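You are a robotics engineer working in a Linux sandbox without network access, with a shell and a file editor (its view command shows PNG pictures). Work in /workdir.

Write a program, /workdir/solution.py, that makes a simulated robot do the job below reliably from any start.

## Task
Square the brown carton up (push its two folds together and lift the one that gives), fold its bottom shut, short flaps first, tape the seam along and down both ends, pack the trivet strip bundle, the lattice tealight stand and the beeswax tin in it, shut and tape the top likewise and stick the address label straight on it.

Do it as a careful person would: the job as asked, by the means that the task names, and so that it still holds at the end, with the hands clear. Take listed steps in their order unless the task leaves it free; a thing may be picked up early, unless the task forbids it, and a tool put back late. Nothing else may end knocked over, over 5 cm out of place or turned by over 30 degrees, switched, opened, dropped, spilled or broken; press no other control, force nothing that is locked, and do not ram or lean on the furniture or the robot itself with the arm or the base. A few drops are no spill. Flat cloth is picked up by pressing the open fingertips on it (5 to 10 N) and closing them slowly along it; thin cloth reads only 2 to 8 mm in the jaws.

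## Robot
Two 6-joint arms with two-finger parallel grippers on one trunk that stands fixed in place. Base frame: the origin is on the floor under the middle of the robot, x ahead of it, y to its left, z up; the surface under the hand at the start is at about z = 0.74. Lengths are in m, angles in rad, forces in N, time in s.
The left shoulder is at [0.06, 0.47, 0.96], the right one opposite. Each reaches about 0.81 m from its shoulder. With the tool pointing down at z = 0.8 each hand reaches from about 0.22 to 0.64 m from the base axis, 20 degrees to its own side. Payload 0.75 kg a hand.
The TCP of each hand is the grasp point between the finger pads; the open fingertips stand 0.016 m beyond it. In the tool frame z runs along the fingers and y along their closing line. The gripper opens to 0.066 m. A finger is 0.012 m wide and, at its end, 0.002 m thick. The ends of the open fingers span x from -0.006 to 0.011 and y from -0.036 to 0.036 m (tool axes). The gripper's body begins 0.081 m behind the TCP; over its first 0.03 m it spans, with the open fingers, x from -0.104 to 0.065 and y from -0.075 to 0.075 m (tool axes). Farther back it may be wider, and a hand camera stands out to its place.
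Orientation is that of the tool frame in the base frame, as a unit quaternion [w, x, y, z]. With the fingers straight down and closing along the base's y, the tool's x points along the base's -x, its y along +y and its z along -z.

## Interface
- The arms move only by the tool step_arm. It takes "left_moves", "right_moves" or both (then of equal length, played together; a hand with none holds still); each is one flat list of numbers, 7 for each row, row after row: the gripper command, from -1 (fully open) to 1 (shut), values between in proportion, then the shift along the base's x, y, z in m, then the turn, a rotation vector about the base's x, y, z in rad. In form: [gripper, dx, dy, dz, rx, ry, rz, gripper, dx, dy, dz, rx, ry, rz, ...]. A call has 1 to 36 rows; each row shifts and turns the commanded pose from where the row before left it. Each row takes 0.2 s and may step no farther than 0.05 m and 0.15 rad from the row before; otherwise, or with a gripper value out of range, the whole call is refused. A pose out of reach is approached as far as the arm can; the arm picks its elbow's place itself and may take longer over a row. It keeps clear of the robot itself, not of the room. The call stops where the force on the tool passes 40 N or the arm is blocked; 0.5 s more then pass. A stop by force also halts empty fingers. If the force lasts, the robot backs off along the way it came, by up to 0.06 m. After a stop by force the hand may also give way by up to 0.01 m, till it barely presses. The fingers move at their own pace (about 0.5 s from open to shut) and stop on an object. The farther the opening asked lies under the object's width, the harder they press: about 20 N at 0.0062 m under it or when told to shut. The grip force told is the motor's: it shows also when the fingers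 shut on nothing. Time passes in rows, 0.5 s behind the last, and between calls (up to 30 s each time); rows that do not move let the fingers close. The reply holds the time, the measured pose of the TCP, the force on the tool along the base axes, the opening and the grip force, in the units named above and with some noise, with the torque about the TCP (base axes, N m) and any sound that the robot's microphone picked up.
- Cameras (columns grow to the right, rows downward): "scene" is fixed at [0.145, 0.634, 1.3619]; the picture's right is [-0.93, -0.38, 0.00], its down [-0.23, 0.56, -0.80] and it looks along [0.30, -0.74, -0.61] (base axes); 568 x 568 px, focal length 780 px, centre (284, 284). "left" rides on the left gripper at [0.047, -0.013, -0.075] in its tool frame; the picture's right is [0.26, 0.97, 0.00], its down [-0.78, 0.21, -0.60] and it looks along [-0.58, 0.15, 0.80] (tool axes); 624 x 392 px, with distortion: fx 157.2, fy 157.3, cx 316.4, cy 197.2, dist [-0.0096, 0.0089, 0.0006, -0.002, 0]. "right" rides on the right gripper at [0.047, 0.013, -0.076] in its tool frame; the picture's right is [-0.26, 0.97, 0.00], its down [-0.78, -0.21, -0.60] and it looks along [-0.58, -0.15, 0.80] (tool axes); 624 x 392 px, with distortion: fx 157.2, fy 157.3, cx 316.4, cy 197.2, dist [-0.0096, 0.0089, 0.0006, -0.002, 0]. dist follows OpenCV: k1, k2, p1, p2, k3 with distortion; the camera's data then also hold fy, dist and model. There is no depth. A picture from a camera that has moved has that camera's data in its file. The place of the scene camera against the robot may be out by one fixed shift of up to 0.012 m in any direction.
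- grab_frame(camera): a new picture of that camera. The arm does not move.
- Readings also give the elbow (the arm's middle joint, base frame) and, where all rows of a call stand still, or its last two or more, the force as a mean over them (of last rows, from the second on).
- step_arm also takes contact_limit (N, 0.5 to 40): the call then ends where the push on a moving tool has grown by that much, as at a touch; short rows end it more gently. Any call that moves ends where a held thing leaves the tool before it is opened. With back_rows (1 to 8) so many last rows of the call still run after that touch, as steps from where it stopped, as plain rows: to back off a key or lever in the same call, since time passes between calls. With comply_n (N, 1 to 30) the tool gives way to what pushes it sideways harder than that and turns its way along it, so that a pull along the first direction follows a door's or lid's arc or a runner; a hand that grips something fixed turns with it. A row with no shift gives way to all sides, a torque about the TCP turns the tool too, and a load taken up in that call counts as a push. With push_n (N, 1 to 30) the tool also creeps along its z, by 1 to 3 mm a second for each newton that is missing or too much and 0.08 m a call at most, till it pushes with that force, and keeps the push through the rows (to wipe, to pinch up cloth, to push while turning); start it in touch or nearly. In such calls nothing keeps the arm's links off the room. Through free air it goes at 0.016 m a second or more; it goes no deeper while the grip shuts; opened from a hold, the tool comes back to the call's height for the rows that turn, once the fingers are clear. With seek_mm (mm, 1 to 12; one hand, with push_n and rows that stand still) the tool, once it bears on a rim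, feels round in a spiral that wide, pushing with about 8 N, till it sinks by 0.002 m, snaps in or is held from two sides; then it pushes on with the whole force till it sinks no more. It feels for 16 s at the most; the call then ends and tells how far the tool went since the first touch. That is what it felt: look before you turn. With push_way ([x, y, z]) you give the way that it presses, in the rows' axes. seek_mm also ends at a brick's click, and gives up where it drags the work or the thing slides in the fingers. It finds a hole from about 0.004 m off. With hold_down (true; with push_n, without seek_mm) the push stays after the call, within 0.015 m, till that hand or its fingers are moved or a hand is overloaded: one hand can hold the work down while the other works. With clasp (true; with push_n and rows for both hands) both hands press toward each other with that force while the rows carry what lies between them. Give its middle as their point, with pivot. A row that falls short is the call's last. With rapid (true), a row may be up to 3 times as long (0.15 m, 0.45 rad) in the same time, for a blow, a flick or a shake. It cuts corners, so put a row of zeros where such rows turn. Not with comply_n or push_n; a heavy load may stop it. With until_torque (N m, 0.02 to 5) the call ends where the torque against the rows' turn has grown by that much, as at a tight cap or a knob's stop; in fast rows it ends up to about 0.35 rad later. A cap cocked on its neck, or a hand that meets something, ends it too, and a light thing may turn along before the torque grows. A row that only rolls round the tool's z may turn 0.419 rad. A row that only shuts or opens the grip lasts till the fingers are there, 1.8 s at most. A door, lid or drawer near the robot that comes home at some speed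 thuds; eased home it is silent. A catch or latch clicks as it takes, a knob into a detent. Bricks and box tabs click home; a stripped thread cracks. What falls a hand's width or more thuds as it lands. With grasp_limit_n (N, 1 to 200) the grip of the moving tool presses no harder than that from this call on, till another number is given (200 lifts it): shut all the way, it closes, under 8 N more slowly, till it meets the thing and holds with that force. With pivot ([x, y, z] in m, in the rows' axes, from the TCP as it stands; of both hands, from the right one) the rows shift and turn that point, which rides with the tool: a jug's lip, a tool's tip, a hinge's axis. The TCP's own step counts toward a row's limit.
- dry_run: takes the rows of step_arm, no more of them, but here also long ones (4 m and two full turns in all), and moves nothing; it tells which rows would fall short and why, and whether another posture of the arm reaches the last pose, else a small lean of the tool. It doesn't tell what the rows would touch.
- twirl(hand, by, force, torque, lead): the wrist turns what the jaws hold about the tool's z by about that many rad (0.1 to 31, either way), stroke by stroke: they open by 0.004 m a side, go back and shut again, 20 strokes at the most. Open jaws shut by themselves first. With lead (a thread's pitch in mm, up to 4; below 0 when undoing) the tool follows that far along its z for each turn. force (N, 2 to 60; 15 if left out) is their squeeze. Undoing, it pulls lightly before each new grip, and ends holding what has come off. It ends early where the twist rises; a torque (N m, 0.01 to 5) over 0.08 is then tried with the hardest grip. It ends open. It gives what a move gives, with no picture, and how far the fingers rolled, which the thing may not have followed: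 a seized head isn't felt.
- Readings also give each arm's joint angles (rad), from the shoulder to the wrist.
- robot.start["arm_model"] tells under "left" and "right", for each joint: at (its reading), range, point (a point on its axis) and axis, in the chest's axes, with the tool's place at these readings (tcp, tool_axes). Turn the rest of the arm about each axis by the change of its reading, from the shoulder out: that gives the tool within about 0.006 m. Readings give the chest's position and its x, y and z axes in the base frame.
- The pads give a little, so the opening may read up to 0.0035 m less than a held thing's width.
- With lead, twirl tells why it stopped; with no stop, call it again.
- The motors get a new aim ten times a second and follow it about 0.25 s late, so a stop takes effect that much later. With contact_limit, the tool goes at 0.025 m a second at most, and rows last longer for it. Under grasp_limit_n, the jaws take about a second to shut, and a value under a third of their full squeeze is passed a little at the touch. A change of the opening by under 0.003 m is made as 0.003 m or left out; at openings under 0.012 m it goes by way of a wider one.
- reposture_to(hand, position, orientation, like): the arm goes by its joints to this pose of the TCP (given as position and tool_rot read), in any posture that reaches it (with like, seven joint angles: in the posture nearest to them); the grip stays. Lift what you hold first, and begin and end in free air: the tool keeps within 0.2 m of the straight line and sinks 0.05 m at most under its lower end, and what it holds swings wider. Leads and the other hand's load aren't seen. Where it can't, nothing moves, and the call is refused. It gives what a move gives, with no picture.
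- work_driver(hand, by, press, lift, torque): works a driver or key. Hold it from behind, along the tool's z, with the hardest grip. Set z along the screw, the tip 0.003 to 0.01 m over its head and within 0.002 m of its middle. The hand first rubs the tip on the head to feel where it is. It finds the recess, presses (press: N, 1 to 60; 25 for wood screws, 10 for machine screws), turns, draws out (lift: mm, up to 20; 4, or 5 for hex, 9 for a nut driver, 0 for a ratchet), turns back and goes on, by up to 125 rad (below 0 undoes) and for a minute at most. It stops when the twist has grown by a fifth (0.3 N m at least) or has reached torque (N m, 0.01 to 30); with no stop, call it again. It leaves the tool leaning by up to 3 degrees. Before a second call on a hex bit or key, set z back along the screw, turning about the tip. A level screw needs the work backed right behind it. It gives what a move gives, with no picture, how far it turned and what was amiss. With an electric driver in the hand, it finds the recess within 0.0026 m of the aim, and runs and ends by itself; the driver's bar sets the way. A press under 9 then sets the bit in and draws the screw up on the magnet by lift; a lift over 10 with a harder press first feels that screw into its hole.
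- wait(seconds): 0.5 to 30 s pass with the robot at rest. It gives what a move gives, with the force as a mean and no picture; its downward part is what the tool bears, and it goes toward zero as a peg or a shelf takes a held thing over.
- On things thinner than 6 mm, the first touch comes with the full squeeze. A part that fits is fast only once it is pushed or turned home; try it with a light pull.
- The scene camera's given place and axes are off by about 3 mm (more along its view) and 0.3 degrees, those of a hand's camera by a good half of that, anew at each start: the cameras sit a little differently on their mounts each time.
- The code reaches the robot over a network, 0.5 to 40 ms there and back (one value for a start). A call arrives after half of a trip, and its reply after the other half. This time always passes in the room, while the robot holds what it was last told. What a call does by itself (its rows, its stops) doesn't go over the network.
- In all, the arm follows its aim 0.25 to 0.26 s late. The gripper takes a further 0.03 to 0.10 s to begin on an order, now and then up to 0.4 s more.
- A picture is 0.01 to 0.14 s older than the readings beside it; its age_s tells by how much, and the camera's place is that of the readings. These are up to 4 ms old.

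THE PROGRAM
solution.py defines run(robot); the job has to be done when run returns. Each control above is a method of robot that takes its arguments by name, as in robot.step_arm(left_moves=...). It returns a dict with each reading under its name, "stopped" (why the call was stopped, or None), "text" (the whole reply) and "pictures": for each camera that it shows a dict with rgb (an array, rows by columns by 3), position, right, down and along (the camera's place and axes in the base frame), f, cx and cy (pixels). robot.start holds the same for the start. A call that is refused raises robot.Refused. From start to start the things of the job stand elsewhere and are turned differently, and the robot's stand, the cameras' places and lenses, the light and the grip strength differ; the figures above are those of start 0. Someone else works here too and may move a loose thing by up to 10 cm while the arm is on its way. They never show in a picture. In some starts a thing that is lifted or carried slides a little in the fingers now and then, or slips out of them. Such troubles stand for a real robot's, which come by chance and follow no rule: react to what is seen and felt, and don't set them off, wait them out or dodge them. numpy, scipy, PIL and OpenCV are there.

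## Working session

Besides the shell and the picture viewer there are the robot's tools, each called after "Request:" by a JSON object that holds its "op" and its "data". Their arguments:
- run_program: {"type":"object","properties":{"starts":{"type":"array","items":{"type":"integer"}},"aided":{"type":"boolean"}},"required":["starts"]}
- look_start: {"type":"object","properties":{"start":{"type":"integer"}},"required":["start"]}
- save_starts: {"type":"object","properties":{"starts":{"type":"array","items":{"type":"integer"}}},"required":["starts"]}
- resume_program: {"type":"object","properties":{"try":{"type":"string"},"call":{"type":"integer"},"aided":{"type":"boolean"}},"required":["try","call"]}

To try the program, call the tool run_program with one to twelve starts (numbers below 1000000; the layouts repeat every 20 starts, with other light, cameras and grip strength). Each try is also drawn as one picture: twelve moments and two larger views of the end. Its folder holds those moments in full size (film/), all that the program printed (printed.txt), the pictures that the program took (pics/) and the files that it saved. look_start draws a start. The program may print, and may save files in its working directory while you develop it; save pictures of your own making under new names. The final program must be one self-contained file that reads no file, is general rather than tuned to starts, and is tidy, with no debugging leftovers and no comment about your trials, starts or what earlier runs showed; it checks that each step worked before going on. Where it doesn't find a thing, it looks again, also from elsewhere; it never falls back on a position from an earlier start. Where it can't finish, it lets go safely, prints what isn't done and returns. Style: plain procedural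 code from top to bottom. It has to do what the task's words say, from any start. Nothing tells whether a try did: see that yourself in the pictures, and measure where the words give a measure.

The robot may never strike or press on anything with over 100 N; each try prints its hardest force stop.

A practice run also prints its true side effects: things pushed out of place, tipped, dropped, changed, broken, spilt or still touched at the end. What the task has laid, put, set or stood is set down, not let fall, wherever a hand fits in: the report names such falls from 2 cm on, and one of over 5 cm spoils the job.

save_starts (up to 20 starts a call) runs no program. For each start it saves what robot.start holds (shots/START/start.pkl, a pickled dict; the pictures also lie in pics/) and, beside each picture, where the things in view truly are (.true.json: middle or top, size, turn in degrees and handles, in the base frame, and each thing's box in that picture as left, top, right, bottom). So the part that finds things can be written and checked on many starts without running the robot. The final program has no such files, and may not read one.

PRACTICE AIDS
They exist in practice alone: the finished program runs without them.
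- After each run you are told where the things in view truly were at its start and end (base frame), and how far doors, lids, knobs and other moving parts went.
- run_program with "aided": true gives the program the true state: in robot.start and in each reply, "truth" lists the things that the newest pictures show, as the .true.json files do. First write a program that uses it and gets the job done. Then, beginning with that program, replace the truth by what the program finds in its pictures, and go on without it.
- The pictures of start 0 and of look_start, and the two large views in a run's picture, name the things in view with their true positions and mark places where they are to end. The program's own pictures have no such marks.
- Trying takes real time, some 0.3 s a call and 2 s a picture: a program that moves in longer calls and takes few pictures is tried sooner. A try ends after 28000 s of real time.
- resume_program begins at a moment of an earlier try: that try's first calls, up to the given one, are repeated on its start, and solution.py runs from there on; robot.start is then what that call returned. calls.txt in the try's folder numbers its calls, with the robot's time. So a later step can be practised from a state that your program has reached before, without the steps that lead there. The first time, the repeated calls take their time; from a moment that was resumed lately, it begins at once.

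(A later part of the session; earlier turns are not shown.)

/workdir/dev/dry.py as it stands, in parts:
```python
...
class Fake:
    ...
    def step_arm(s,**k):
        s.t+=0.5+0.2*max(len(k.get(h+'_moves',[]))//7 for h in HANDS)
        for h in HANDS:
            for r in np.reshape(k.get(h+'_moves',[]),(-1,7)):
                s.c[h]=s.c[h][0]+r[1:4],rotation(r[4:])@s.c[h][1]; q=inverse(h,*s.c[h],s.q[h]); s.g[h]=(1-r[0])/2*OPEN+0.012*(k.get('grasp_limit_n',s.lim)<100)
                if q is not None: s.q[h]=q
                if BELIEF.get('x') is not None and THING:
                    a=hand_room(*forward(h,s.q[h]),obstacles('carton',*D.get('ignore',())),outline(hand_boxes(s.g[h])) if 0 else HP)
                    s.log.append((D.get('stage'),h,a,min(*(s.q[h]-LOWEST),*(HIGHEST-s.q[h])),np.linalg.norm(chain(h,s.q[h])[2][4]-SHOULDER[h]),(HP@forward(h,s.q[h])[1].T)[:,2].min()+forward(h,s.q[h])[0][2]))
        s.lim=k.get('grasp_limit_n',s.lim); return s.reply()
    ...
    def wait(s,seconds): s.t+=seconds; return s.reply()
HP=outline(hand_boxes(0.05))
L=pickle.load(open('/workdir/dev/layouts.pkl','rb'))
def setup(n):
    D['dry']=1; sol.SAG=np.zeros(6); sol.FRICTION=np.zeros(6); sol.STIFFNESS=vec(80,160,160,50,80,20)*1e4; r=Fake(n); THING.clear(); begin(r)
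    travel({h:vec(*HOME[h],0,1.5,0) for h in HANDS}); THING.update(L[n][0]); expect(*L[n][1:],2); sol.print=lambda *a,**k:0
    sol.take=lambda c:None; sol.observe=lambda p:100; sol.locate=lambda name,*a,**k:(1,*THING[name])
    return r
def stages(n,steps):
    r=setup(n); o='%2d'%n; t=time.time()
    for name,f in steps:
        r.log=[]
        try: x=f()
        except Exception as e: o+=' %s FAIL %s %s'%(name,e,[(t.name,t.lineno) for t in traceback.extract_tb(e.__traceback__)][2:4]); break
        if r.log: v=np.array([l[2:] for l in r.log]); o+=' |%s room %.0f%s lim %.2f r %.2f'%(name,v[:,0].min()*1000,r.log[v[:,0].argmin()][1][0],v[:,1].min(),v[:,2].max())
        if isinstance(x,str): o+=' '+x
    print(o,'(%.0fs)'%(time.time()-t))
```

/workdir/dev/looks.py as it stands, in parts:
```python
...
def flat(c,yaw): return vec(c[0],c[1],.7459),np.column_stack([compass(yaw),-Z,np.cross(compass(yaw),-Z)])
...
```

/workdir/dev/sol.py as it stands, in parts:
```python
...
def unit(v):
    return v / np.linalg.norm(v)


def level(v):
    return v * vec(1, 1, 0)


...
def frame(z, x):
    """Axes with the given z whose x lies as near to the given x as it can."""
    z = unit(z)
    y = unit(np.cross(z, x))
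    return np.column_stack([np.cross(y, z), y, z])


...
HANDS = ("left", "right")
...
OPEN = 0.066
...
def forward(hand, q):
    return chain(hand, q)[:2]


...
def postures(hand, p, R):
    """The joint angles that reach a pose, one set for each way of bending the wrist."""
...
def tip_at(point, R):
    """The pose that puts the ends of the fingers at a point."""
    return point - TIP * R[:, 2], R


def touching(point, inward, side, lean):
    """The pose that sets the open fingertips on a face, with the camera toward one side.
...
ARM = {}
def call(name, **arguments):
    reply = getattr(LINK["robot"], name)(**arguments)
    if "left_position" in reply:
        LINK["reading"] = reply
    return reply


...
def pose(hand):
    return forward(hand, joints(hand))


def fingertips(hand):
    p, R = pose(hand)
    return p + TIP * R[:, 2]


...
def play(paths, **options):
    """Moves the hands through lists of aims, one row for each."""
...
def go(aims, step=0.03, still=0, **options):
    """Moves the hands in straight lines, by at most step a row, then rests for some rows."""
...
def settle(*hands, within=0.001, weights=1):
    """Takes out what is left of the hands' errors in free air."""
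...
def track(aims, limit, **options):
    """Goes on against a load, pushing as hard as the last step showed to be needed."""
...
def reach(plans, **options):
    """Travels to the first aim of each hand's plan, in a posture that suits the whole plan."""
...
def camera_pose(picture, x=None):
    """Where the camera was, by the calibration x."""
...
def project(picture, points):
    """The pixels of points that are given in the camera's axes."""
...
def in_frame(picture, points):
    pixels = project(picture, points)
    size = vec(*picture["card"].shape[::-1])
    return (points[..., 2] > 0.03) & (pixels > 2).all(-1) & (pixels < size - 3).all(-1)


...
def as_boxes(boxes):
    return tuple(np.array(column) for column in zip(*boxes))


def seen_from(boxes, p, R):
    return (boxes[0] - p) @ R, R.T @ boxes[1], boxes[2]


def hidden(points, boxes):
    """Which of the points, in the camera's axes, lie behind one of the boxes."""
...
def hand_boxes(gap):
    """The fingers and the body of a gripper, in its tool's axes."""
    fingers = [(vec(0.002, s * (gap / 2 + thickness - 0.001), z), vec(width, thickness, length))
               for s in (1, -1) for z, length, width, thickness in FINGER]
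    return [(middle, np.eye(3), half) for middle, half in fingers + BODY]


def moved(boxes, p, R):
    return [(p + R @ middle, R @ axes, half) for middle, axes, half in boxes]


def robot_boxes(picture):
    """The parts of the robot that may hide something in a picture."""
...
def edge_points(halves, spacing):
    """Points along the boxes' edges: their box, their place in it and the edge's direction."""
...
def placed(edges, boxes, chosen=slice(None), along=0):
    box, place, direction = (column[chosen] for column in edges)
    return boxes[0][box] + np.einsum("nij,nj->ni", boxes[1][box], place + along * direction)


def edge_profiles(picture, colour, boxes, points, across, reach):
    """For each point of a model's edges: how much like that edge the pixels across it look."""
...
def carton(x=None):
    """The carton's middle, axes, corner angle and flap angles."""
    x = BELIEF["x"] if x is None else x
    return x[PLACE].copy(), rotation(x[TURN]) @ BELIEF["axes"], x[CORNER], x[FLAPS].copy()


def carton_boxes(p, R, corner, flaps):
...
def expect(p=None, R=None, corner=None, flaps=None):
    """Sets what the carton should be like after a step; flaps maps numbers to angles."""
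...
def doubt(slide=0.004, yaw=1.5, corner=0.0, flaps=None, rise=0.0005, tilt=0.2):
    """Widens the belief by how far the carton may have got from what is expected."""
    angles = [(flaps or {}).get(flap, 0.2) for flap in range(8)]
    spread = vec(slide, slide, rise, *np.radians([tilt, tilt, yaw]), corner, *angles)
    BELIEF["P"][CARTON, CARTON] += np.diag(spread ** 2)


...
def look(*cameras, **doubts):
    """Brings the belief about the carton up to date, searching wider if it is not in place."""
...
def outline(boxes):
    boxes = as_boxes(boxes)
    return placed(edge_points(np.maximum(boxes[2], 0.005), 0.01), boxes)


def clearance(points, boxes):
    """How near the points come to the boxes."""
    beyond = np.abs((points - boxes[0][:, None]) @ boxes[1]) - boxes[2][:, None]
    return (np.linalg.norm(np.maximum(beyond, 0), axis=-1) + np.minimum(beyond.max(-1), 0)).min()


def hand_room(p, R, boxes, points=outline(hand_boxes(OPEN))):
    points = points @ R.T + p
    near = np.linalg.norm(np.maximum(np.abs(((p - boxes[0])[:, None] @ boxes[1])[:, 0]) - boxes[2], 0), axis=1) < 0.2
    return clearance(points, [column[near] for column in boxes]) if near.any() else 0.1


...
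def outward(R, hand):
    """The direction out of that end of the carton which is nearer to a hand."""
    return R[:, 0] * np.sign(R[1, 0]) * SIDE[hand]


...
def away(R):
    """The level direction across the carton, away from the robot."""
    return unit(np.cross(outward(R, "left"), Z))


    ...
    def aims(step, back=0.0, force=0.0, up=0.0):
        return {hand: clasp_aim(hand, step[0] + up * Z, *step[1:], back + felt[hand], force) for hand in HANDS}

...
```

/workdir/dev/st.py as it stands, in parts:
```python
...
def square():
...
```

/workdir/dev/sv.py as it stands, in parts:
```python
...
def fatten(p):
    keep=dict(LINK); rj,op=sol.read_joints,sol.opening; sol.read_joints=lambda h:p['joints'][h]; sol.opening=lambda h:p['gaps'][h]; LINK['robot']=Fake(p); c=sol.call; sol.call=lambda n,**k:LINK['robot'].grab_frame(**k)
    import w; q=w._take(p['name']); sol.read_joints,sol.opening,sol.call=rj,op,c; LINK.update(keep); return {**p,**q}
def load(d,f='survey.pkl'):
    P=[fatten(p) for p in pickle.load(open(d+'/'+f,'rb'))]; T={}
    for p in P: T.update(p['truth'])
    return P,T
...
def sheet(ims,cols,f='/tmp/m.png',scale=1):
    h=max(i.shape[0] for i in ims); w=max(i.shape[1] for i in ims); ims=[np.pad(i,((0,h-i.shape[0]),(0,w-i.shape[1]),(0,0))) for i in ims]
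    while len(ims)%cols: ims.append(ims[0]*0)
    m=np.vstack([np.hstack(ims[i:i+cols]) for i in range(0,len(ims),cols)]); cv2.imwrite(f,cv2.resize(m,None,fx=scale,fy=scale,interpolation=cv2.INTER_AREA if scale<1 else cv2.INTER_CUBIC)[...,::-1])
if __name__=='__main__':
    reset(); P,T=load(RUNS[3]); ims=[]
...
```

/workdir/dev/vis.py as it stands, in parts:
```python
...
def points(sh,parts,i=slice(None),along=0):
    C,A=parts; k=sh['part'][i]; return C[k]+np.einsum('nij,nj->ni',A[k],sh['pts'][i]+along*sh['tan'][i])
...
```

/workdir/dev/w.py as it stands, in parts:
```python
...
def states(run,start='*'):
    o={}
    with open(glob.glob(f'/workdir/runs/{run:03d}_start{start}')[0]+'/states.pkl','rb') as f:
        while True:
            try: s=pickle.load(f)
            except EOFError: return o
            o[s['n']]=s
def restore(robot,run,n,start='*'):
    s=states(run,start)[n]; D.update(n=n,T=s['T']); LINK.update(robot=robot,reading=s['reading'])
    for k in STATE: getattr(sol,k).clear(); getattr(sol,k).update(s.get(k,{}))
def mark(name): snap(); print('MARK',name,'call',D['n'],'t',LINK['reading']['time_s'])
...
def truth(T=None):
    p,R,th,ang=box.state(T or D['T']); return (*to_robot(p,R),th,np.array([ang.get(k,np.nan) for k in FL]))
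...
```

```bash
cd /workdir; tail -2 runs/067_start35/calls.txt; grep -v '^[ .]*$' runs/045*/printed.txt | cut -c1-190 | head -36
```

```text
100 175.2 s grab_frame
101 175.3 s grab_frame
before n=190 t=256 [ 0.352 -0.114  0.861] yaw -87 Z [-0.  0. -1.] th 87 lb=82 rb=81 
    l [ 0.243 -0.111  0.972] e [-0.  1. -3.] [0. 1. 1.] F [ 0. -6. -1.] gap 0.0 q [-1.3  0.5  1.3  0.4  0.7  2.5]
    r [ 0.46  -0.117  0.975] e [0. 0. 1.] [-0. -0.  0.] F [ 7.  3. -1.] gap 0.0 q [0.5 0.7 1.  0.7 1.6 1.4]
0 n=198 t=264 [ 0.356 -0.115  0.862] yaw -86 Z [-0. -0. -1.] th 87 lb=82 rb=81 
      l F[ 0.1 -0.5  0.5] e[-3. -2.  3.] r F[-0.1 -0.1 -0.3] e[1. 1. 2.]
8 n=200 t=264 [ 0.355 -0.117  0.861] yaw -88 Z [-0. -0. -1.] th 88 bb=3 fb=4 lb=82 rb=81 
      l F[ 0.6 -0.2 -0.1] e[-7. -2.  2.] r F[-1.  -1.  -0.8] e[ 3. -1.  1.]
12 n=202 t=265 [ 0.356 -0.117  0.861] yaw -88 Z [-0.  0. -1.] th 88 bb=7 fb=6 lb=82 rb=81 
      l F[ 2.5 -1.8 -1.1] e[-8. -3.  1.] r F[-2.4 -1.5 -1.1] e[ 3. -1.  1.]
16 n=204 t=266 [ 0.356 -0.117  0.861] yaw -88 Z [-0.  0. -1.] th 88 bb=10 fb=9 lb=82 rb=81 
      l F[ 3.9 -1.7 -1.4] e[-8. -4.  1.] r F[-3.8 -1.8 -1.5] e[ 3. -2.  1.]
20 n=206 t=267 [ 0.356 -0.118  0.861] yaw -89 Z [-0.  0. -1.] th 89 bb=14 fb=13 lb=82 rb=81 
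      l F[ 5.3 -1.5 -1.8] e[-7. -4.  1.] r F[-4.5 -1.6 -1.9] e[ 2. -2.  1.]
24 n=208 t=268 [ 0.356 -0.118  0.861] yaw -89 Z [-0.  0. -1.] th 89 bb=17 fb=16 lb=82 rb=81 
      l F[ 5.8  0.4 -1.8] e[-8. -4.  2.] r F[-5.1 -1.1 -2.3] e[ 3. -2.  1.]
28 n=210 t=268 [ 0.358 -0.117  0.861] yaw -90 Z [-0.  0. -1.] th 90 bb=22 fb=22 lb=82 rb=82 
      l F[ 6.6  2.  -1.9] e[-4. -3.  1.] r F[-5.8 -0.8 -2.7] e[ 1. -1.  0.]
35 n=212 t=269 [ 0.358 -0.117  0.861] yaw -90 Z [-0.  0. -1.] th 90 bb=24 fb=23 lb=82 rb=82 
      l F[ 6.7  3.7 -1.8] e[-8. -3.  3.] r F[-5.9 -0.4 -2.9] e[ 6. -1.  2.]
36 n=214 t=270 [ 0.357 -0.117  0.861] yaw -90 Z [-0.  0. -1.] th 90 bb=25 fb=25 lb=82 rb=82 
      l F[ 8.8  2.3 -2.9] e[-8. -3.  3.] r F[-8.6 -1.6 -3.4] e[ 5. -1.  2.]
38 n=216 t=271 [ 0.357 -0.117  0.861] yaw -90 Z [-0.  0. -1.] th 90 bb=27 fb=27 lb=83 rb=83 
      l F[10.8  1.1 -4. ] e[-7. -4.  3.] r F[-10.6  -2.2  -4. ] e[ 4. -2.  2.]
41 n=218 t=271 [ 0.37  -0.109  0.861] yaw -96 Z [-0.  0. -1.] th 90 bb=51 bt=2 fb=49 lb=86 rb=87 
      l F[11.1  1.4 -4.3] e[19.  8. -5.] r F[-11.   -2.   -4.4] e[-9.  3. -3.]
49 n=220 t=272 [ 0.386 -0.107  0.861] yaw -97 Z [-0.  0. -1.] th 90 bb=23 bt=5 fb=46 lb=86 rb=85 
      l F[ 7.1  2.8 -2.7] e[28. 12.  1.] r F[-7.3 -1.  -3.8] e[-16.   9.  -1.]
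57 n=222 t=273 [ 0.409 -0.111  0.861] yaw -96 Z [ 0. -0. -1.] th 89 bb=23 bt=2 fb=25 lb=84 rb=84 
      l F[ 2.6  1.8 -2.7] e[20.  8. -1.] r F[-1.3 -0.7 -3.8] e[-7.  5. -4.]
65 n=224 t=274 [ 0.409 -0.111  0.861] yaw -96 Z [ 0. -0. -1.] th 89 bb=23 bt=2 fb=22 lb=83 rb=84 
      l F[-1.4  2.6 -1.9] e[ 3.  5. -7.] r F[ 0.4 -2.1 -2.2] e[-1.  1. -1.]
73 n=226 t=275 [ 0.409 -0.111  0.861] yaw -96 Z [ 0. -0. -1.] th 89 bb=23 bt=2 fb=22 lb=83 rb=84 
      l F[-1.1  0.3 -0.8] e[-1.  2. -3.] r F[ 0.2 -2.8 -1.5] e[-0. -2. -0.]
81 n=228 t=275 [ 0.409 -0.111  0.861] yaw -96 Z [ 0. -0. -1.] th 89 bb=23 bt=2 fb=22 lb=83 rb=84 
      l F[-0.4 -1.4 -0.6] e[-3. -1.  1.] r F[ 0.9 -1.7 -1.9] e[ 2. -1.  0.]
89 n=230 t=276 [ 0.409 -0.111  0.861] yaw -96 Z [-0. -0. -1.] th 89 bb=23 bt=2 fb=22 lb=83 rb=84 
```

```bash
cd /workdir; cat > dev/src/g_flaps.py <<'E'
# ---------------------------------------------------------------- folding the flaps

def hinge(flap):
    """The middle of a flap's hinge and the way out of its wall."""
    p, R, corner, _ = carton()
    middles, axes, _ = carton_boxes(p, R, corner, np.zeros(8))
    return middles[flap + 4] - FLAP / 2 * axes[flap + 4][:, 1], unit(level(axes[flap + 4][:, 2]))


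def upper_flap(way):
    """The number of the flap that stands on the wall which faces that way."""
    first = 0 if carton()[1][2, 2] > 0 else 4
    return max(range(first, first + 4), key=lambda flap: hinge(flap)[1] @ way)


def short_flaps():
    return {hand: upper_flap(SIDE[hand] * Y) for hand in HANDS}


def long_flaps():
    return {hand: upper_flap(-SIDE[hand] * X) for hand in HANDS}


def on_flap(flap, angle, radius):
    """A point in a flap that is bent by an angle, and the way out of its outer face."""
    middle, out = hinge(flap)
    return middle + radius * (cos(angle) * Z - sin(angle) * out), cos(angle) * out + sin(angle) * Z


def approach(plan, back=0.08, **doubts):
    """Brings the open hands behind the first poses of their plans, and looks at the carton."""
    plans = {hand: plan(hand) for hand in HANDS}
    reach({hand: [(aims[0][0] - back * aims[0][1][:, 2], aims[0][1], OPEN), *aims] for hand, aims in plans.items()})
    look(**doubts)


def both(aim, *arguments, **named):
    return {hand: aim(hand, *arguments, **named) for hand in HANDS}


def start_short_flaps():
    """Bends the short flaps with the near corners held between the fingers, so the tube stays square."""
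    def aim(hand, angle, back=0.0):
        R = carton()[1]
        out, across = outward(R, hand), away(R)
        ahead = sin(35) * across - cos(35) * out
        corner = hinge(long_flaps()["left"])[0] + END * out + 0.002 * across - CARD * Z
        point = corner + 0.05 * (cos(angle) * Z - sin(angle) * out) + 0.016 * (cos(35) * across - sin(35) * out)
        return *touching(point - back * ahead, ahead, Z, 68), 0.032

    approach(lambda hand: [aim(hand, 0, 0.03), aim(hand, 90)], slide=0.002, yaw=0.5, corner=0.5)
    go(both(aim, 0, 0.025))
    settle(*HANDS, within=0.002)
    angles = [*range(0, 91, 6), *range(80, 19, -10)]
    play({hand: [aim(hand, 0, back) for back in (0.016, 0.008)] + [aim(hand, a) for a in angles] for hand in HANDS},
         free=False)
    go(both(aim, 15, 0.04), step=0.01)
    expect(flaps=dict.fromkeys(short_flaps().values(), 43))
    doubt(0.006, 2, 3, dict.fromkeys(short_flaps().values(), 5))


def crease_short_flaps():
    """Presses the short flaps far into the carton and holds them there, so that they stay down."""
    def aim(hand, angle, up=0.003):
        flap = short_flaps()[hand]
        out, across = hinge(flap)[1], away(carton()[1])
        R = frame(-Z - 0.3 * out + (0.15 if hand == "left" else 0) * across, 1.2 * across - out)
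        return *tip_at(on_flap(flap, angle, 0.04)[0] + up * Z, R), 0

    approach(lambda hand: [aim(hand, 0, 0.04), aim(hand, 90), aim(hand, 140)], 0.03, slide=0.001)
    first = min(carton()[3][flap] for flap in short_flaps().values()) - 20
    go(both(aim, first, 0.04))
    go(both(aim, first))
    settle(*HANDS, within=0.002)
    play({hand: [aim(hand, a) for a in np.linspace(first, 140, 16)] for hand in HANDS}, free=False)
    print('   short',[(h,((pose(h)[0]-ARM[h]['p'])*1000).round(0)) for h in HANDS])
    call("wait", seconds=30)
    play({hand: [aim(hand, a, 0.01) for a in (125, 110, 95, 80, 60)] + [aim(hand, 40, 0.06)] for hand in HANDS},
         free=False)
    expect(flaps=dict.fromkeys(short_flaps().values(), 82))
    doubt(0.004, 1.5, 2, dict.fromkeys(short_flaps().values(), 4))


def crease_long_flaps():
    """Pushes the long flaps together till they get past the short ones, then presses them flat."""
    def aim(hand, angle, radius=0.048, back=0.0, up=0.0, force=0.0):
        flap = long_flaps()[hand]
        point, normal = on_flap(flap, angle, radius)
        across = away(carton()[1])
        point = point + (across @ (point - carton()[0])) * across + (carton()[0] - point) * vec(1, 1, 0)
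        R = frame(-Z - 0.7 * outward(carton()[1], hand) - 0.45 * hinge(flap)[1], Z)
        return *tip_at(point + (0.004 + back) * normal + up * Z, R), 0, -force * normal

    def bent():
        height = np.mean([fingertips(hand)[2] - hinge(flap)[0][2] for hand, flap in long_flaps().items()])
        apart = (fingertips("right") - fingertips("left")) @ away(carton()[1])
        return np.degrees(np.arctan2(FLANK + 0.003 - apart / 2, height))

    approach(lambda hand: [aim(hand, 0, back=0.025), aim(hand, 96)], slide=0.001)
    angle = min(carton()[3][flap] for flap in long_flaps().values())
    go(both(aim, angle, back=0.02))
    settle(*HANDS, within=0.002)
    for step in range(20):
        track(both(aim, angle), min(6 + 0.5 * step, 13), step=0.008, still=3 * (step > 4))
        print('   long',step,round(angle),round(bent()),[(ARM[h]['push'].round(1),((pose(h)[0]-ARM[h]['p'])*1000).round(0)) for h in HANDS])
        if bent() > 36:
            break
        angle = min(angle + 8, bent() + 10)
    for angle, force in ((62, 4), (75, 4), (88, 5), (96, 6)):
        go(both(aim, angle, 0.045, force=force), step=0.01)
        print('   long',angle,round(bent()),[((pose(h)[0]-ARM[h]['p'])*1000).round(0) for h in HANDS])
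    call("wait", seconds=20)
    play({hand: [aim(hand, a, up=0.008) for a in (85, 70, 55, 40)] + [aim(hand, 40, up=0.05)] for hand in HANDS}, free=False)
    expect(flaps={**dict.fromkeys(short_flaps().values(), 82), **dict.fromkeys(long_flaps().values(), 52)})
    doubt(0.012, 5, 2, dict.fromkeys(long_flaps().values(), 6))


E
dev/build; cat > /tmp/d3.py <<'E'
import sys; sys.path.insert(0,'/workdir/dev')
from dry import *
def put(up): expect(vec(0.32,-0.17,ON_BOTTOM if up>0 else ON_FLAPS),frame(up*Z,Y),90,dict.fromkeys(range(8),0))
stages(15,[('p',lambda:put(-1)),('v',start_short_flaps),('s',crease_short_flaps),('l',crease_long_flaps),('p',lambda:put(1)),('s',crease_short_flaps),('l',crease_long_flaps)])
E
python3 /tmp/d3.py
```

```text
15 v FAIL the right hand cannot reach [ 0.25 -0.24  0.94] [('play', 288)] (0s)
```

```bash
cd /workdir; cat > /tmp/d4.py <<'E'
import sys; sys.path.insert(0,'/workdir/dev')
from dry import *
setup(15); expect(vec(0.32,-0.17,ON_FLAPS),frame(-Z,Y),90,dict.fromkeys(range(8),0))
def aim(hand, angle, back=0.0):
        R = carton()[1]
        out, across = outward(R, hand), away(R)
        ahead = sin(35) * across - cos(35) * out
        corner = hinge(long_flaps()["left"])[0] + END * out + 0.002 * across - CARD * Z
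        point = corner + 0.05 * (cos(angle) * Z - sin(angle) * out) + 0.016 * (cos(35) * across - sin(35) * out)
        return *touching(point - back * ahead, ahead, Z, 68), 0.032
for h in HANDS:
  for a in (0,45,90): print(h,a,[q.round(2) for q in postures(h,*aim(h,a)[:2])])
E
python3 /tmp/d4.py
```

```text
left 0 [array([-1.26,  0.49,  1.23,  0.13,  1.06,  2.8 ]), array([-1.26,  0.49,  1.23, -3.02, -1.06, -0.34])]
left 45 [array([-1.28,  0.63,  1.03,  0.13,  1.11,  2.79]), array([-1.28,  0.63,  1.03, -3.01, -1.11, -0.35])]
left 90 [array([-1.29,  0.71,  1.01,  0.14,  1.06,  2.77]), array([-1.29,  0.71,  1.01, -3.  , -1.06, -0.37])]
right 0 [array([ 0.7 , -0.48,  2.39,  0.13,  0.86,  2.81]), array([ 0.7 , -0.48,  2.39, -3.01, -0.86, -0.33])]
right 45 [array([ 0.82, -0.37,  2.36,  0.08,  0.77,  2.96]), array([ 0.82, -0.37,  2.36, -3.07, -0.77, -0.19])]
right 90 [array([ 0.86, -0.26,  2.4 ,  0.06,  0.62,  3.  ]), array([ 0.86, -0.26,  2.4 , -3.08, -0.62, -0.14])]
```

```bash
cd /workdir; sed -i 's/return \*touching(point - back \* ahead, ahead, Z, 68), 0.032/return *touching(point - back * ahead, ahead, -Z, -65), 0.032/' dev/src/g_flaps.py; python3 - <<'E'
f='/workdir/dev/dry.py'; s=open(f).read()
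s=s.replace(",(HP@forward(h,s.q[h])[1].T)[:,2].min()+forward(h,s.q[h])[0][2]))",",pair(s),hand_room(*forward(h,s.q[h]),carton_boxes(*carton()),HB)))")
s=s.replace("HP=outline(hand_boxes(0.05))","""HP=outline(hand_boxes(0.05)); HB=outline(hand_boxes(0.0)[6:])
def pair(s):
    p,R=forward('left',s.q['left']); return clearance(HP@R.T+p,as_boxes(moved(hand_boxes(s.g['right']),*forward('right',s.q['right']))))""")
s=s.replace("lim %.2f r %.2f'%(name,v[:,0].min()*1000,r.log[v[:,0].argmin()][1][0],v[:,1].min(),v[:,2].max())","lim %.2f r %.2f hh %.0f body %.0f'%(name,v[:,0].min()*1000,r.log[v[:,0].argmin()][1][0],v[:,1].min(),v[:,2].max(),v[:,3].min()*1000,v[:,4].min()*1000)")
s=s.replace("""        for h in HANDS:
            for r in np.reshape(k.get(h+'_moves',[]),(-1,7)):
""","""        for rows in zip(*[[(h,r) for r in np.reshape(k[h+'_moves'],(-1,7))] for h in HANDS if h+'_moves' in k]):
            for h,r in rows:
""")
open(f,'w').write(s)
E
dev/build; python3 /tmp/d3.py | tr '|' '\n'
```

```text
15 
v room 86r lim 0.50 r 0.55 hh 0 body 14 s FAIL the left hand cannot reach [ 0.32 -0.08  1.01] [('play', 288)] (1s)
```

```bash
cd /workdir; sed -i 's/ahead, -Z, -65), 0.032/ahead, -Z, -60), 0.032/; s/R = frame(-Z - 0.3 \* out + /R = frame(-Z - np.interp(angle, (60, 130), (0.7, 0.3)) * out + /' dev/src/g_flaps.py; dev/build; python3 /tmp/d3.py | tr '|' '\n'
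```

```text
15 
v room 85r lim 0.52 r 0.54 hh 21 body 19 
s room 100l lim 0.13 r 0.57 hh 73 body -1 
l room 100l lim 0.18 r 0.58 hh 11 body 0 
s room 72l lim -0.02 r 0.57 hh 40 body -1 
l room 34l lim 0.15 r 0.56 hh 11 body 0 (1s)
```

```bash
cd /workdir; cat > solution.py <<'E'
import sys; sys.path.insert(0,'/workdir/dev')
from w import *
@guard
def run(robot):
    restore(robot,67,101)
    start_short_flaps(); mark('v')
    crease_short_flaps(); mark('short')
    crease_long_flaps(); mark('long')
    go({h:(ARM[h]['p']-0.06*ARM[h]['R'][:,2],None,OPEN) for h in HANDS}); look()
E
```

```text
(no output)
```

Request:
{"op": "resume_program", "data": {"try": "067_start35", "call": 101, "aided": true}}

```text
start 35: the program ran to its end; ended at 321 s after 59 calls; force stops 0; side effects: none; picture: runs/068_start35/film.png
truly, at the start (base frame, m): brown carton middle [0.34, -0.105, 0.742], turned -87.0 degrees; trivet strip bundle middle [0.396, 0.238, 0.749], turned 41.0 degrees; brown carton inside top [0.295, -0.108, 0.813], turned -87.0 degrees; lattice tealight stand middle [0.342, 0.079, 0.76], turned 33.0 degrees; beeswax tin middle [0.599, 0.096, 0.75], turned 4.0 degrees; address label middle [0.54, 0.242, 0.815], turned -106.0 degrees; brown carton left wall middle [0.338, -0.07, 0.748], turned to 2.0 degrees (shut 90.0, open 0.0); brown carton left top flap middle [0.42, -0.066, 0.748], turned to 0.0 degrees (shut 90.0, open 0.0); brown carton left bottom flap middle [0.255, -0.074, 0.748], turned to 0.0 degrees (shut 90.0, open 0.0); brown carton front top flap middle [0.426, -0.101, 0.742], turned to 0.0 degrees (shut 90.0, open 0.0); brown carton front bottom flap middle [0.253, -0.11, 0.742], turned to 0.0 degrees (shut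 90.0, open 0.0); brown carton back wall middle [0.347, -0.245, 0.751], turned to 178.0 degrees (shut 90.0, open 0.0); brown carton back top flap middle [0.433, -0.241, 0.751], turned to 0.0 degrees (shut 90.0, open 0.0); brown carton back bottom flap middle [0.261, -0.249, 0.751], turned to 0.0 degrees (shut 90.0, open 0.0); brown carton right wall middle [0.349, -0.28, 0.744], turned to 2.0 degrees (shut 90.0, open 0.0); brown carton right top flap middle [0.431, -0.276, 0.744], turned to -0.0 degrees (shut 90.0, open 0.0)
truly, at the end (base frame, m): brown carton middle [0.207, -0.188, 0.857], turned -82.0 degrees; trivet strip bundle middle [0.396, 0.238, 0.749], turned 41.0 degrees; brown carton inside top [0.277, -0.178, 0.904], turned -82.0 degrees; lattice tealight stand middle [0.377, 0.127, 0.76], turned 1.0 degrees; beeswax tin middle [0.599, 0.096, 0.75], turned 4.0 degrees; address label middle [0.54, 0.242, 0.815], turned -106.0 degrees; brown carton back bottom flap middle [0.345, -0.176, 0.948], turned to 3.7 degrees (shut 90.0, open 0.0); brown carton front bottom flap middle [0.232, -0.184, 0.93], turned to 51.6 degrees (shut 90.0, open 0.0); brown carton left bottom flap middle [0.266, -0.111, 0.906], turned to 88.6 degrees (shut 90.0, open 0.0); brown carton right bottom flap middle [0.288, -0.252, 0.908], turned to 87.0 degrees (shut 90.0, open 0.0); brown carton left wall middle [0.265, -0.075, 0.859], turned to 87.3 degrees (shut 90.0, open 0.0); brown carton back wall middle [0.35, -0.175, 0.862], turned to 92.7 degrees (shut 90.0, open 0.0); brown carton right wall middle [0.293, -0.287, 0.86], turned to 87.3 degrees (shut 90.0, open 0.0); brown carton left top flap middle [0.268, -0.076, 0.776], turned to 0.2 degrees (shut 90.0, open 0.0);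 brown carton back top flap middle [0.354, -0.175, 0.776], turned to -1.4 degrees (shut 90.0, open 0.0); brown carton front top flap middle [0.211, -0.187, 0.77], turned to 1.0 degrees (shut 90.0, open 0.0)
truly, parts that move: brown carton left wall turns from 90 (shut) to 0 (open) degrees: 2 at the start, 2 to 135 on the way, 87.3 at the end; brown carton left top flap turns from 90 (shut) to 0 (open) degrees: 0 at the start, 0 to 0.2 on the way, 0.2 at the end; brown carton left bottom flap turns from 90 (shut) to 0 (open) degrees: 0 at the start, 0 to 118.6 on the way, 88.6 at the end; brown carton front top flap turns from 90 (shut) to 0 (open) degrees: 0 at the start, 0 to 9.4 on the way, 1 at the end; brown carton front bottom flap turns from 90 (shut) to 0 (open) degrees: 0 at the start, -1.3 to 90.3 on the way, 51.6 at the end; brown carton back wall turns from 90 (shut) to 0 (open) degrees: 178 at the start, 45 to 178 on the way, 92.7 at the end; brown carton back top flap turns from 90 (shut) to 0 (open) degrees: 0 at the start, -8.4 to 1.1 on the way, -1.4 at the end; brown carton back bottom flap turns from 90 (shut) to 0 (open) degrees: 0 at the start, 0 to 15.1 on the way, 3.7 at the end
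```

```bash
cd /workdir; dev/p | sed 's/array//g; s/np.float64//g'
```

```text
/workdir/runs/068_start35
approach n=108 (0.318 -0.172 0.862) yaw -88 c 87 f 0 1 0 -0 1 -1 -0 -0 | err -1 -0 1 a 0.2 c -0
MARK v call 113 t 205.0
approach n=117 (0.324 -0.172 0.863) yaw -90 c 88 f 0 1 0 -0 -1 44 0 41 | err -1 -0 1 a 0.3 c -0
   short [('left', ([-3., -5., 14.])), ('right', ([-0.,  7.,  5.]))]
MARK short call 124 t 258.4
approach n=127 (0.325 -0.173 0.861) yaw -91 c 88 f 1 1 1 -0 -1 82 0 83 | err -1 1 0 a 0.2 c 0 f7=71
   long 0 -1 -2 [(([-0.3,  1.2,  0.3]), ([-0.,  1.,  8.])), (([ 0. , -0.2, -0.4]), ([2., 1., 2.]))]
   long 1 7 2 [(([ 1. , -2.9, -1.9]), ([-7., -1.,  5.])), (([-1.5, -1.4, -0.6]), ([ 2., -0.,  2.]))]
   long 2 12 5 [(([ 2.7, -5.5, -3.4]), ([-10.,  -2.,   1.])), (([-2.6, -1.6, -1.2]), ([ 3., -1.,  1.]))]
   long 3 15 7 [(([ 3.7, -5.6, -3.2]), ([-11.,  -2.,   1.])), (([-4.1, -1.8, -1.5]), ([ 2., -1.,  1.]))]
   long 4 17 8 [(([ 4.6, -5.8, -3. ]), ([-14.,  -3.,   2.])), (([-5.2, -1.9, -1.8]), ([ 1., -1.,  1.]))]
   long 5 18 8 [(([ 5.4, -5.9, -2.8]), ([-15.,  -5.,   2.])), (([-5.5, -1.3, -2.4]), ([ 2., -1.,  1.]))]
   long 6 18 8 [(([ 7. , -4.8, -3. ]), ([-15.,  -5.,   2.])), (([-6.1, -0.9, -3. ]), ([ 2., -1.,  1.]))]
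   long 7 18 9 [(([ 8.2, -3.8, -3.1]), ([-15.,  -5.,   2.])), (([-6.7, -0.5, -3.7]), ([ 2., -1.,  1.]))]
   long 8 19 9 [(([ 9.1, -2.6, -3.1]), ([-15.,  -5.,   2.])), (([-7.3, -0. , -4.4]), ([ 2., -1.,  1.]))]
   long 9 19 10 [(([ 9.9, -1.5, -3.1]), ([-15.,  -5.,   2.])), (([-7.8,  0.4, -5.1]), ([ 1., -1.,  1.]))]
   long 10 20 10 [(([10.4, -1.6, -3.1]), ([-15.,  -5.,   2.])), (([-7.8,  1. , -5.9]), ([ 2., -1.,  2.]))]
   long 11 20 10 [(([11. , -1.1, -3.2]), ([-15.,  -5.,   2.])), (([-8.6,  1.3, -6.6]), ([ 2., -1.,  2.]))]
   long 12 20 10 [(([11.5, -0.7, -3.3]), ([-15.,  -5.,   3.])), (([-9.5,  1.4, -7.3]), ([ 2., -1.,  2.]))]
   long 13 20 11 [(([12. , -0.5, -3.4]), ([-15.,  -5.,   2.])), (([-9.8,  1.5, -7.6]), ([ 2., -1.,  2.]))]
   long 14 21 11 [(([12.5, -0.2, -3.5]), ([-15.,  -5.,   3.])), (([-10.2,   1.5,  -7.9]), ([ 2., -1.,  2.]))]
   long 15 21 11 [(([12.5, -0.7, -3.6]), ([-15.,  -5.,   3.])), (([-10.2,   1.5,  -8. ]), ([ 2., -1.,  2.]))]
   long 16 21 11 [(([12.4, -1.4, -3.6]), ([-15.,  -5.,   3.])), (([-10.1,   1.5,  -8. ]), ([ 2., -1.,  2.]))]
   long 17 21 11 [(([12.3, -2. , -3.6]), ([-15.,  -5.,   3.])), (([-10.1,   1.6,  -8.1]), ([ 2., -1.,  2.]))]
   long 18 21 12 [(([12.3, -2.3, -3.6]), ([-15.,  -5.,   3.])), (([-10. ,   1.6,  -8.2]), ([ 2., -1.,  2.]))]
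   long 19 22 12 [(([12.2, -2.6, -3.7]), ([-15.,  -5.,   3.])), (([-9.9,  1.7, -8.3]), ([ 2., -1.,  2.]))]
   long 62 13 [([-42., -11.,  23.]), ([19., -3., 23.])]
   long 75 13 [([-48., -15.,  32.]), ([24., -3., 27.])]
   long 88 14 [([-55., -19.,  40.]), ([25., -5., 20.])]
   long 96 15 [([-59., -23.,  46.]), ([23., -6., 14.])]
MARK long call 157 t 320.3
run n=160 (0.279 -0.184 0.860) yaw -83 c 87 f 1 1 -0 -0 50 82 51 82 | err -1 0 1 a 1.4 c -0 f5=87 f6=4 f7=89
```

```bash
cd /workdir; ls runs/068_start35 runs/068_start35/film runs/068_start35/pics | head -60; cat > dev/lk.py <<'E'
"""python3 dev/lk.py run [start] idx...: the pictures of looks with the belief after them drawn in"""
import sys; sys.path.insert(0,'/workdir/dev')
from sv import *
def looks(run,start='*'):
    o=[]
    with open(glob.glob(f'/workdir/runs/{run:03d}_start{start}')[0]+'/looks.pkl','rb') as f:
        while True:
            try: o.append(pickle.load(f))
            except EOFError: return o
def draw(p,boxes=None,col=(0,255,0),im=None):
    im=p['rgb'].copy() if im is None else im; b=seen_from(boxes or carton_boxes(*carton()),*camera_pose(p)); e=edge_points(b[2],0.004); P=placed(e,b); P=P[in_frame(p,P)]; P=P[~hidden(P,b)]
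    for u,v in project(p,P): im[int(round(v)),int(round(u))]=col
    return im
if __name__=='__main__':
    run=sys.argv[1].split('_'); Ls=looks(int(run[0]),*run[1:]); S=states(int(run[0]),*run[1:]); ims=[]
    for i in map(int,sys.argv[2:]):
        L=Ls[i]; BELIEF.update(S[L['n']]['BELIEF']); ims+=[draw(p) for p in L['pics']]
    sheet(ims,2,scale=1.2 if len(ims)<5 else 1)
E
python3 dev/lk.py 68 2 3
```

```text
runs/068_start35:
calls.txt
film
film.png
looks.pkl
pics
printed.txt
solution.py
states.pkl

runs/068_start35/film:
00_53s.png
01_70s.png
02_81s.png
03_101s.png
04_114s.png
05_129s.png
06_148s.png
07_166s.png
08_189s.png
09_256s.png
10_286s.png
11_321s.png

runs/068_start35/pics:
128_right.json
128_right.png
135_left.json
135_left.png
136_right.json
136_right.png
146_left.json
146_left.png
147_right.json
147_right.png
157_left.json
157_left.png
158_right.json
158_right.png
193_left.json
193_left.png
194_right.json
194_right.pngTraceback (most recent call last):
  File "/workdir/dev/lk.py", line 17, in <module>
    L=Ls[i]; BELIEF.update(S[L['n']]['BELIEF']); ims+=[draw(p) for p in L['pics']]
                                                       ~~~~^^^
  File "/workdir/dev/lk.py", line 11, in draw
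    im=p['rgb'].copy() if im is None else im; b=seen_from(boxes or carton_boxes(*carton()),*camera_pose(p)); e=edge_points(b[2],0.004); P=placed(e,b); P=P[in_frame(p,P)]; P=P[~hidden(P,b)]
                                                                                                                                                           ~~~~~~~~^^^^^
  File "/workdir/dev/sol.py", line 456, in in_frame
    size = vec(*picture["card"].shape[::-1])
                ~~~~~~~^^^^^^^^
KeyError: 'card'
```

View /tmp/m.png

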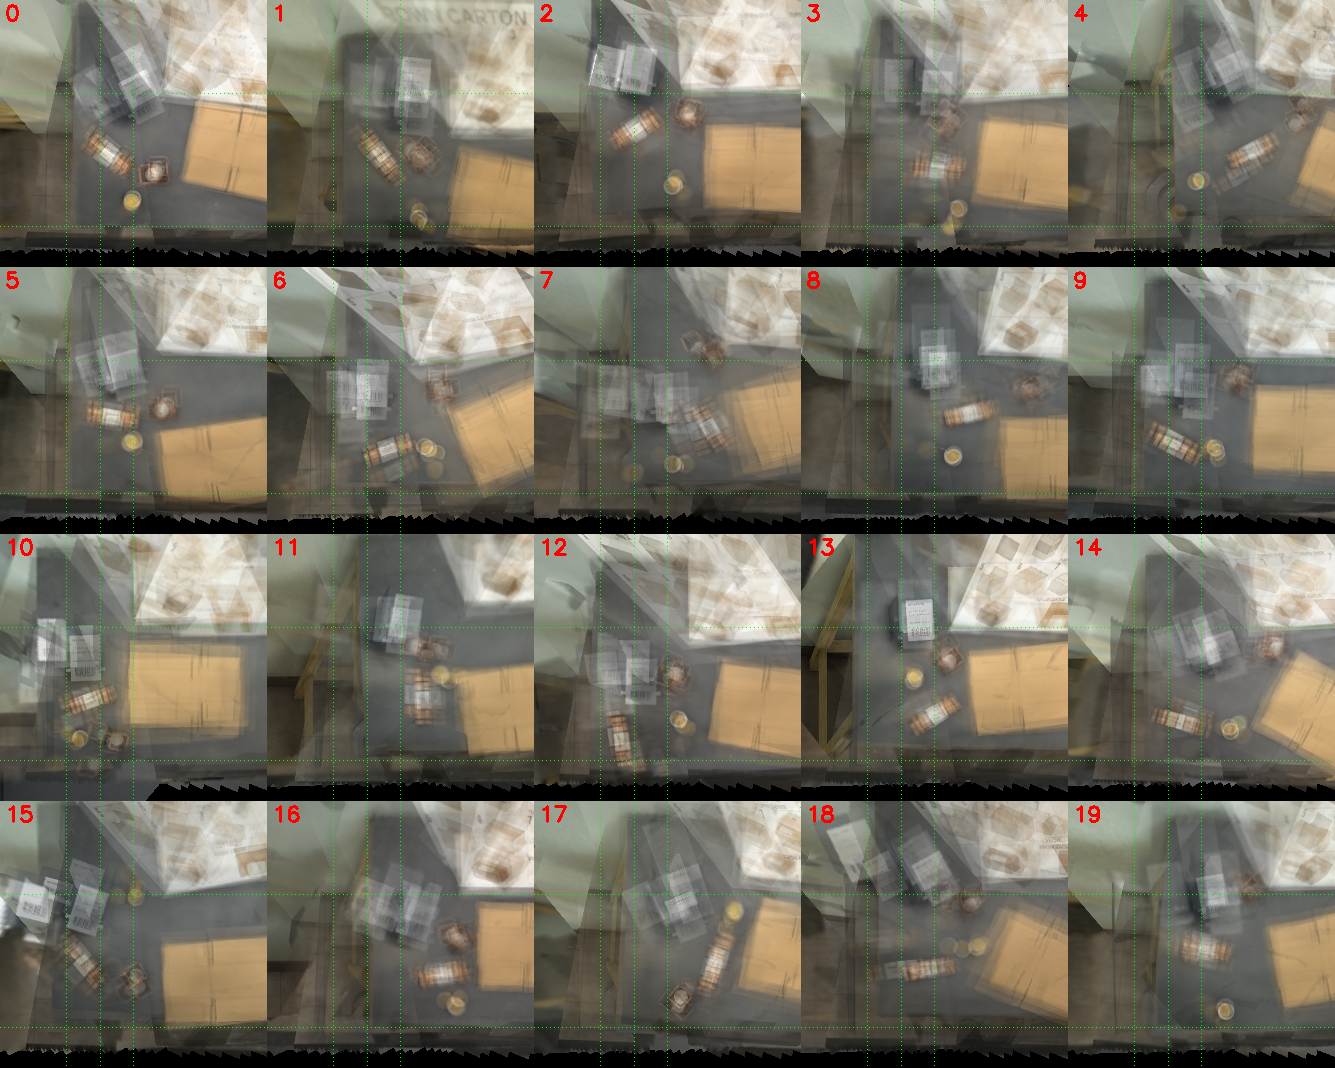

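```bash
cd /workdir; sed -i 's/size = vec(\*picture\["card"\].shape\[::-1\])/size = vec(*picture["rgb"].shape[1::-1])/' dev/src/c_vision.py; dev/build; rm /tmp/m.png; python3 dev/lk.py 68 2 3
```

```text
(no output)
```

View /tmp/m.png

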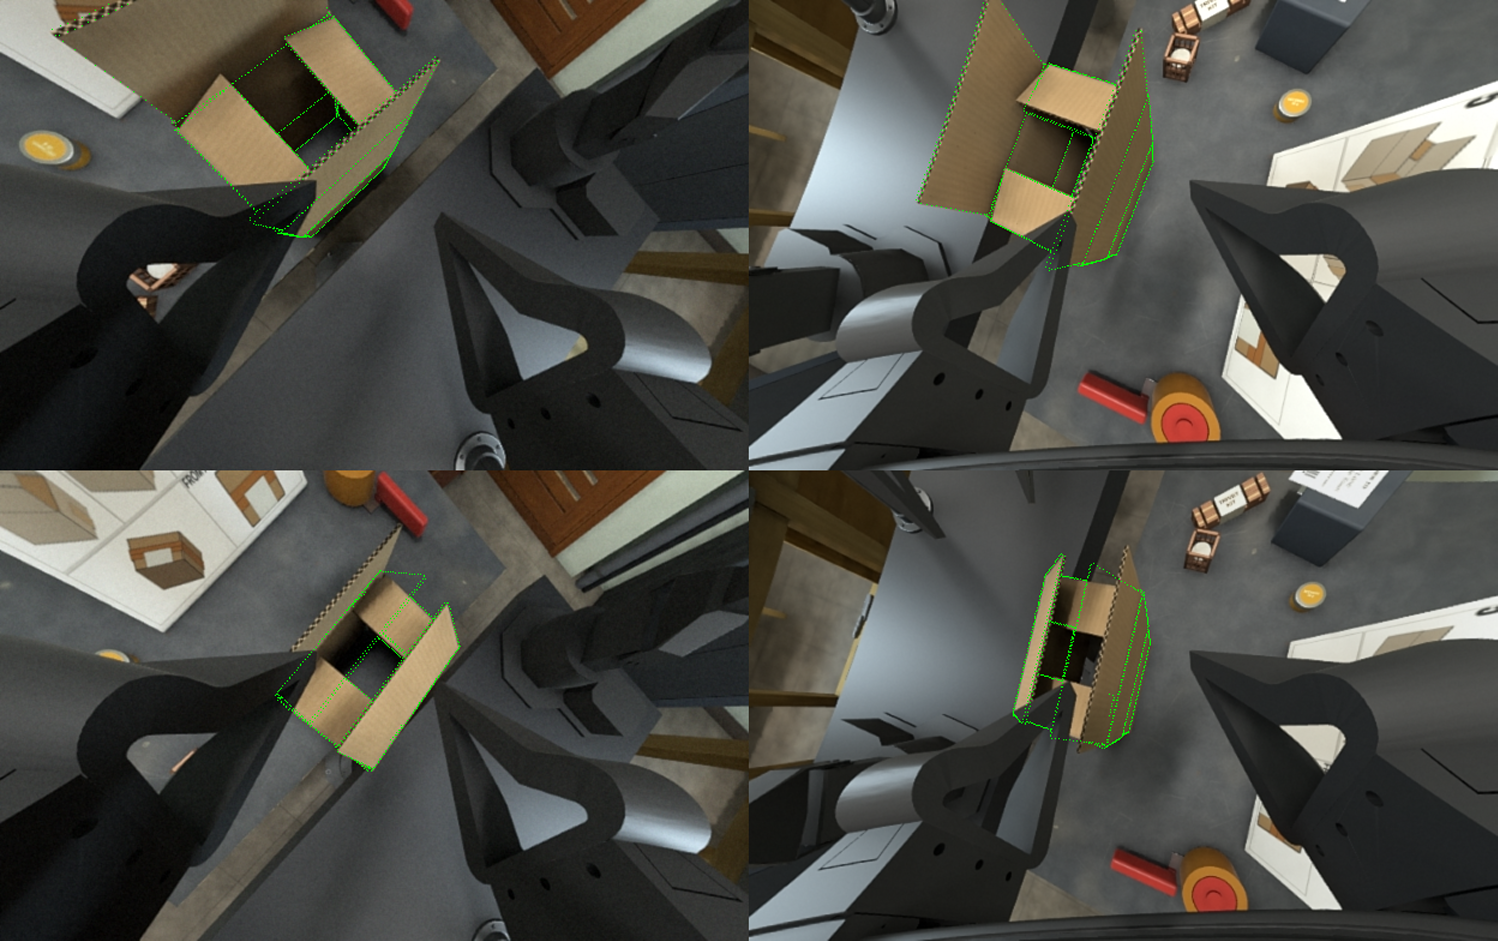

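```bash
cd /workdir
cat > /tmp/f1.py <<'E'
import sys; sys.path.insert(0,'/workdir/dev')
from lk import *
def scan(flap,pictures,angles):
    edges=edge_points(PANELS[flap+4:flap+5],0.005); keep=edges[1][:,1]>-FLAP/2+0.01; edges=edges[0][keep]+flap+4,edges[1][keep],edges[2][keep]
    p,R,corner,flaps=carton(); merit=np.zeros(len(angles))
    for picture in pictures:
        eye=camera_pose(picture); robot=seen_from(robot_boxes(picture),*eye)
        for i,flaps[flap] in enumerate(angles):
            boxes=seen_from(carton_boxes(p,R,corner,flaps),*eye); points=placed(edges,boxes)
            chosen=np.flatnonzero(in_frame(picture,points)&~hidden(points,boxes)&~hidden(points,robot))
            if len(chosen)<2: continue
            along=project(picture,placed(edges,boxes,chosen,0.002))-project(picture,points[chosen]); length=np.linalg.norm(along,axis=1)+1e-9
            prof,_,_=edge_profiles(picture,picture['card'],boxes,points[chosen],along[:,::-1]*vec(-1,1)/length[:,None],4)
            merit[i]+=((prof*np.exp(-np.arange(-4,5)**2/5)).max(1)-0.07)@np.minimum(2*length,1)
    return merit
run=int(sys.argv[1]); S=states(run)
for L in looks(run):
    BELIEF.update(S[L['n']]['BELIEF']); P=[fatten(p) for p in L['pics']]; D['T']={'frame':L['frame']}; 
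    try: g=truth(L['T'])[3]
    except Exception: continue
    first=0 if carton()[1][2,2]>0 else 4; o=''; t=time.time()
    for f in (first,first+2,first+1,first+3):
        A=np.arange(-60,111,2.); m=scan(f,P,A); k=m.argmax(); far=np.abs(A-A[k])>10; BELIEF['x'][FLAPS][f]=A[k]
        o+=' | f%d %.0f (true %.0f) %.0f/%.0f@%.0f'%(f,A[k],g[f],m[k],m[far].max(),A[far][m[far].argmax()])
    print(L['n'],o,'%.1fs'%(time.time()-t))
E
python3 /tmp/f1.py 68
```

```text
108  | f4 0 (true 0) 44/14@92 | f6 -2 (true 0) 93/43@-14 | f5 2 (true -0) 28/7@-36 | f7 2 (true 0) 54/22@-10 0.9s
117  | f4 -2 (true -1) 107/-1@96 | f6 0 (true 0) 30/2@12 | f5 44 (true 43) 49/23@58 | f7 42 (true 40) 55/24@60 1.0s
127  | f4 -2 (true -1) 61/11@-30 | f6 0 (true 0) 27/13@-42 | f5 82 (true 81) 40/13@94 | f7 72 (true 71) 45/26@86 0.9s
160  | f4 50 (true 52) 65/10@14 | f6 8 (true 4) 48/8@-30 | f5 90 (true 87) 27/7@4 | f7 88 (true 89) 27/21@76 0.9s
```

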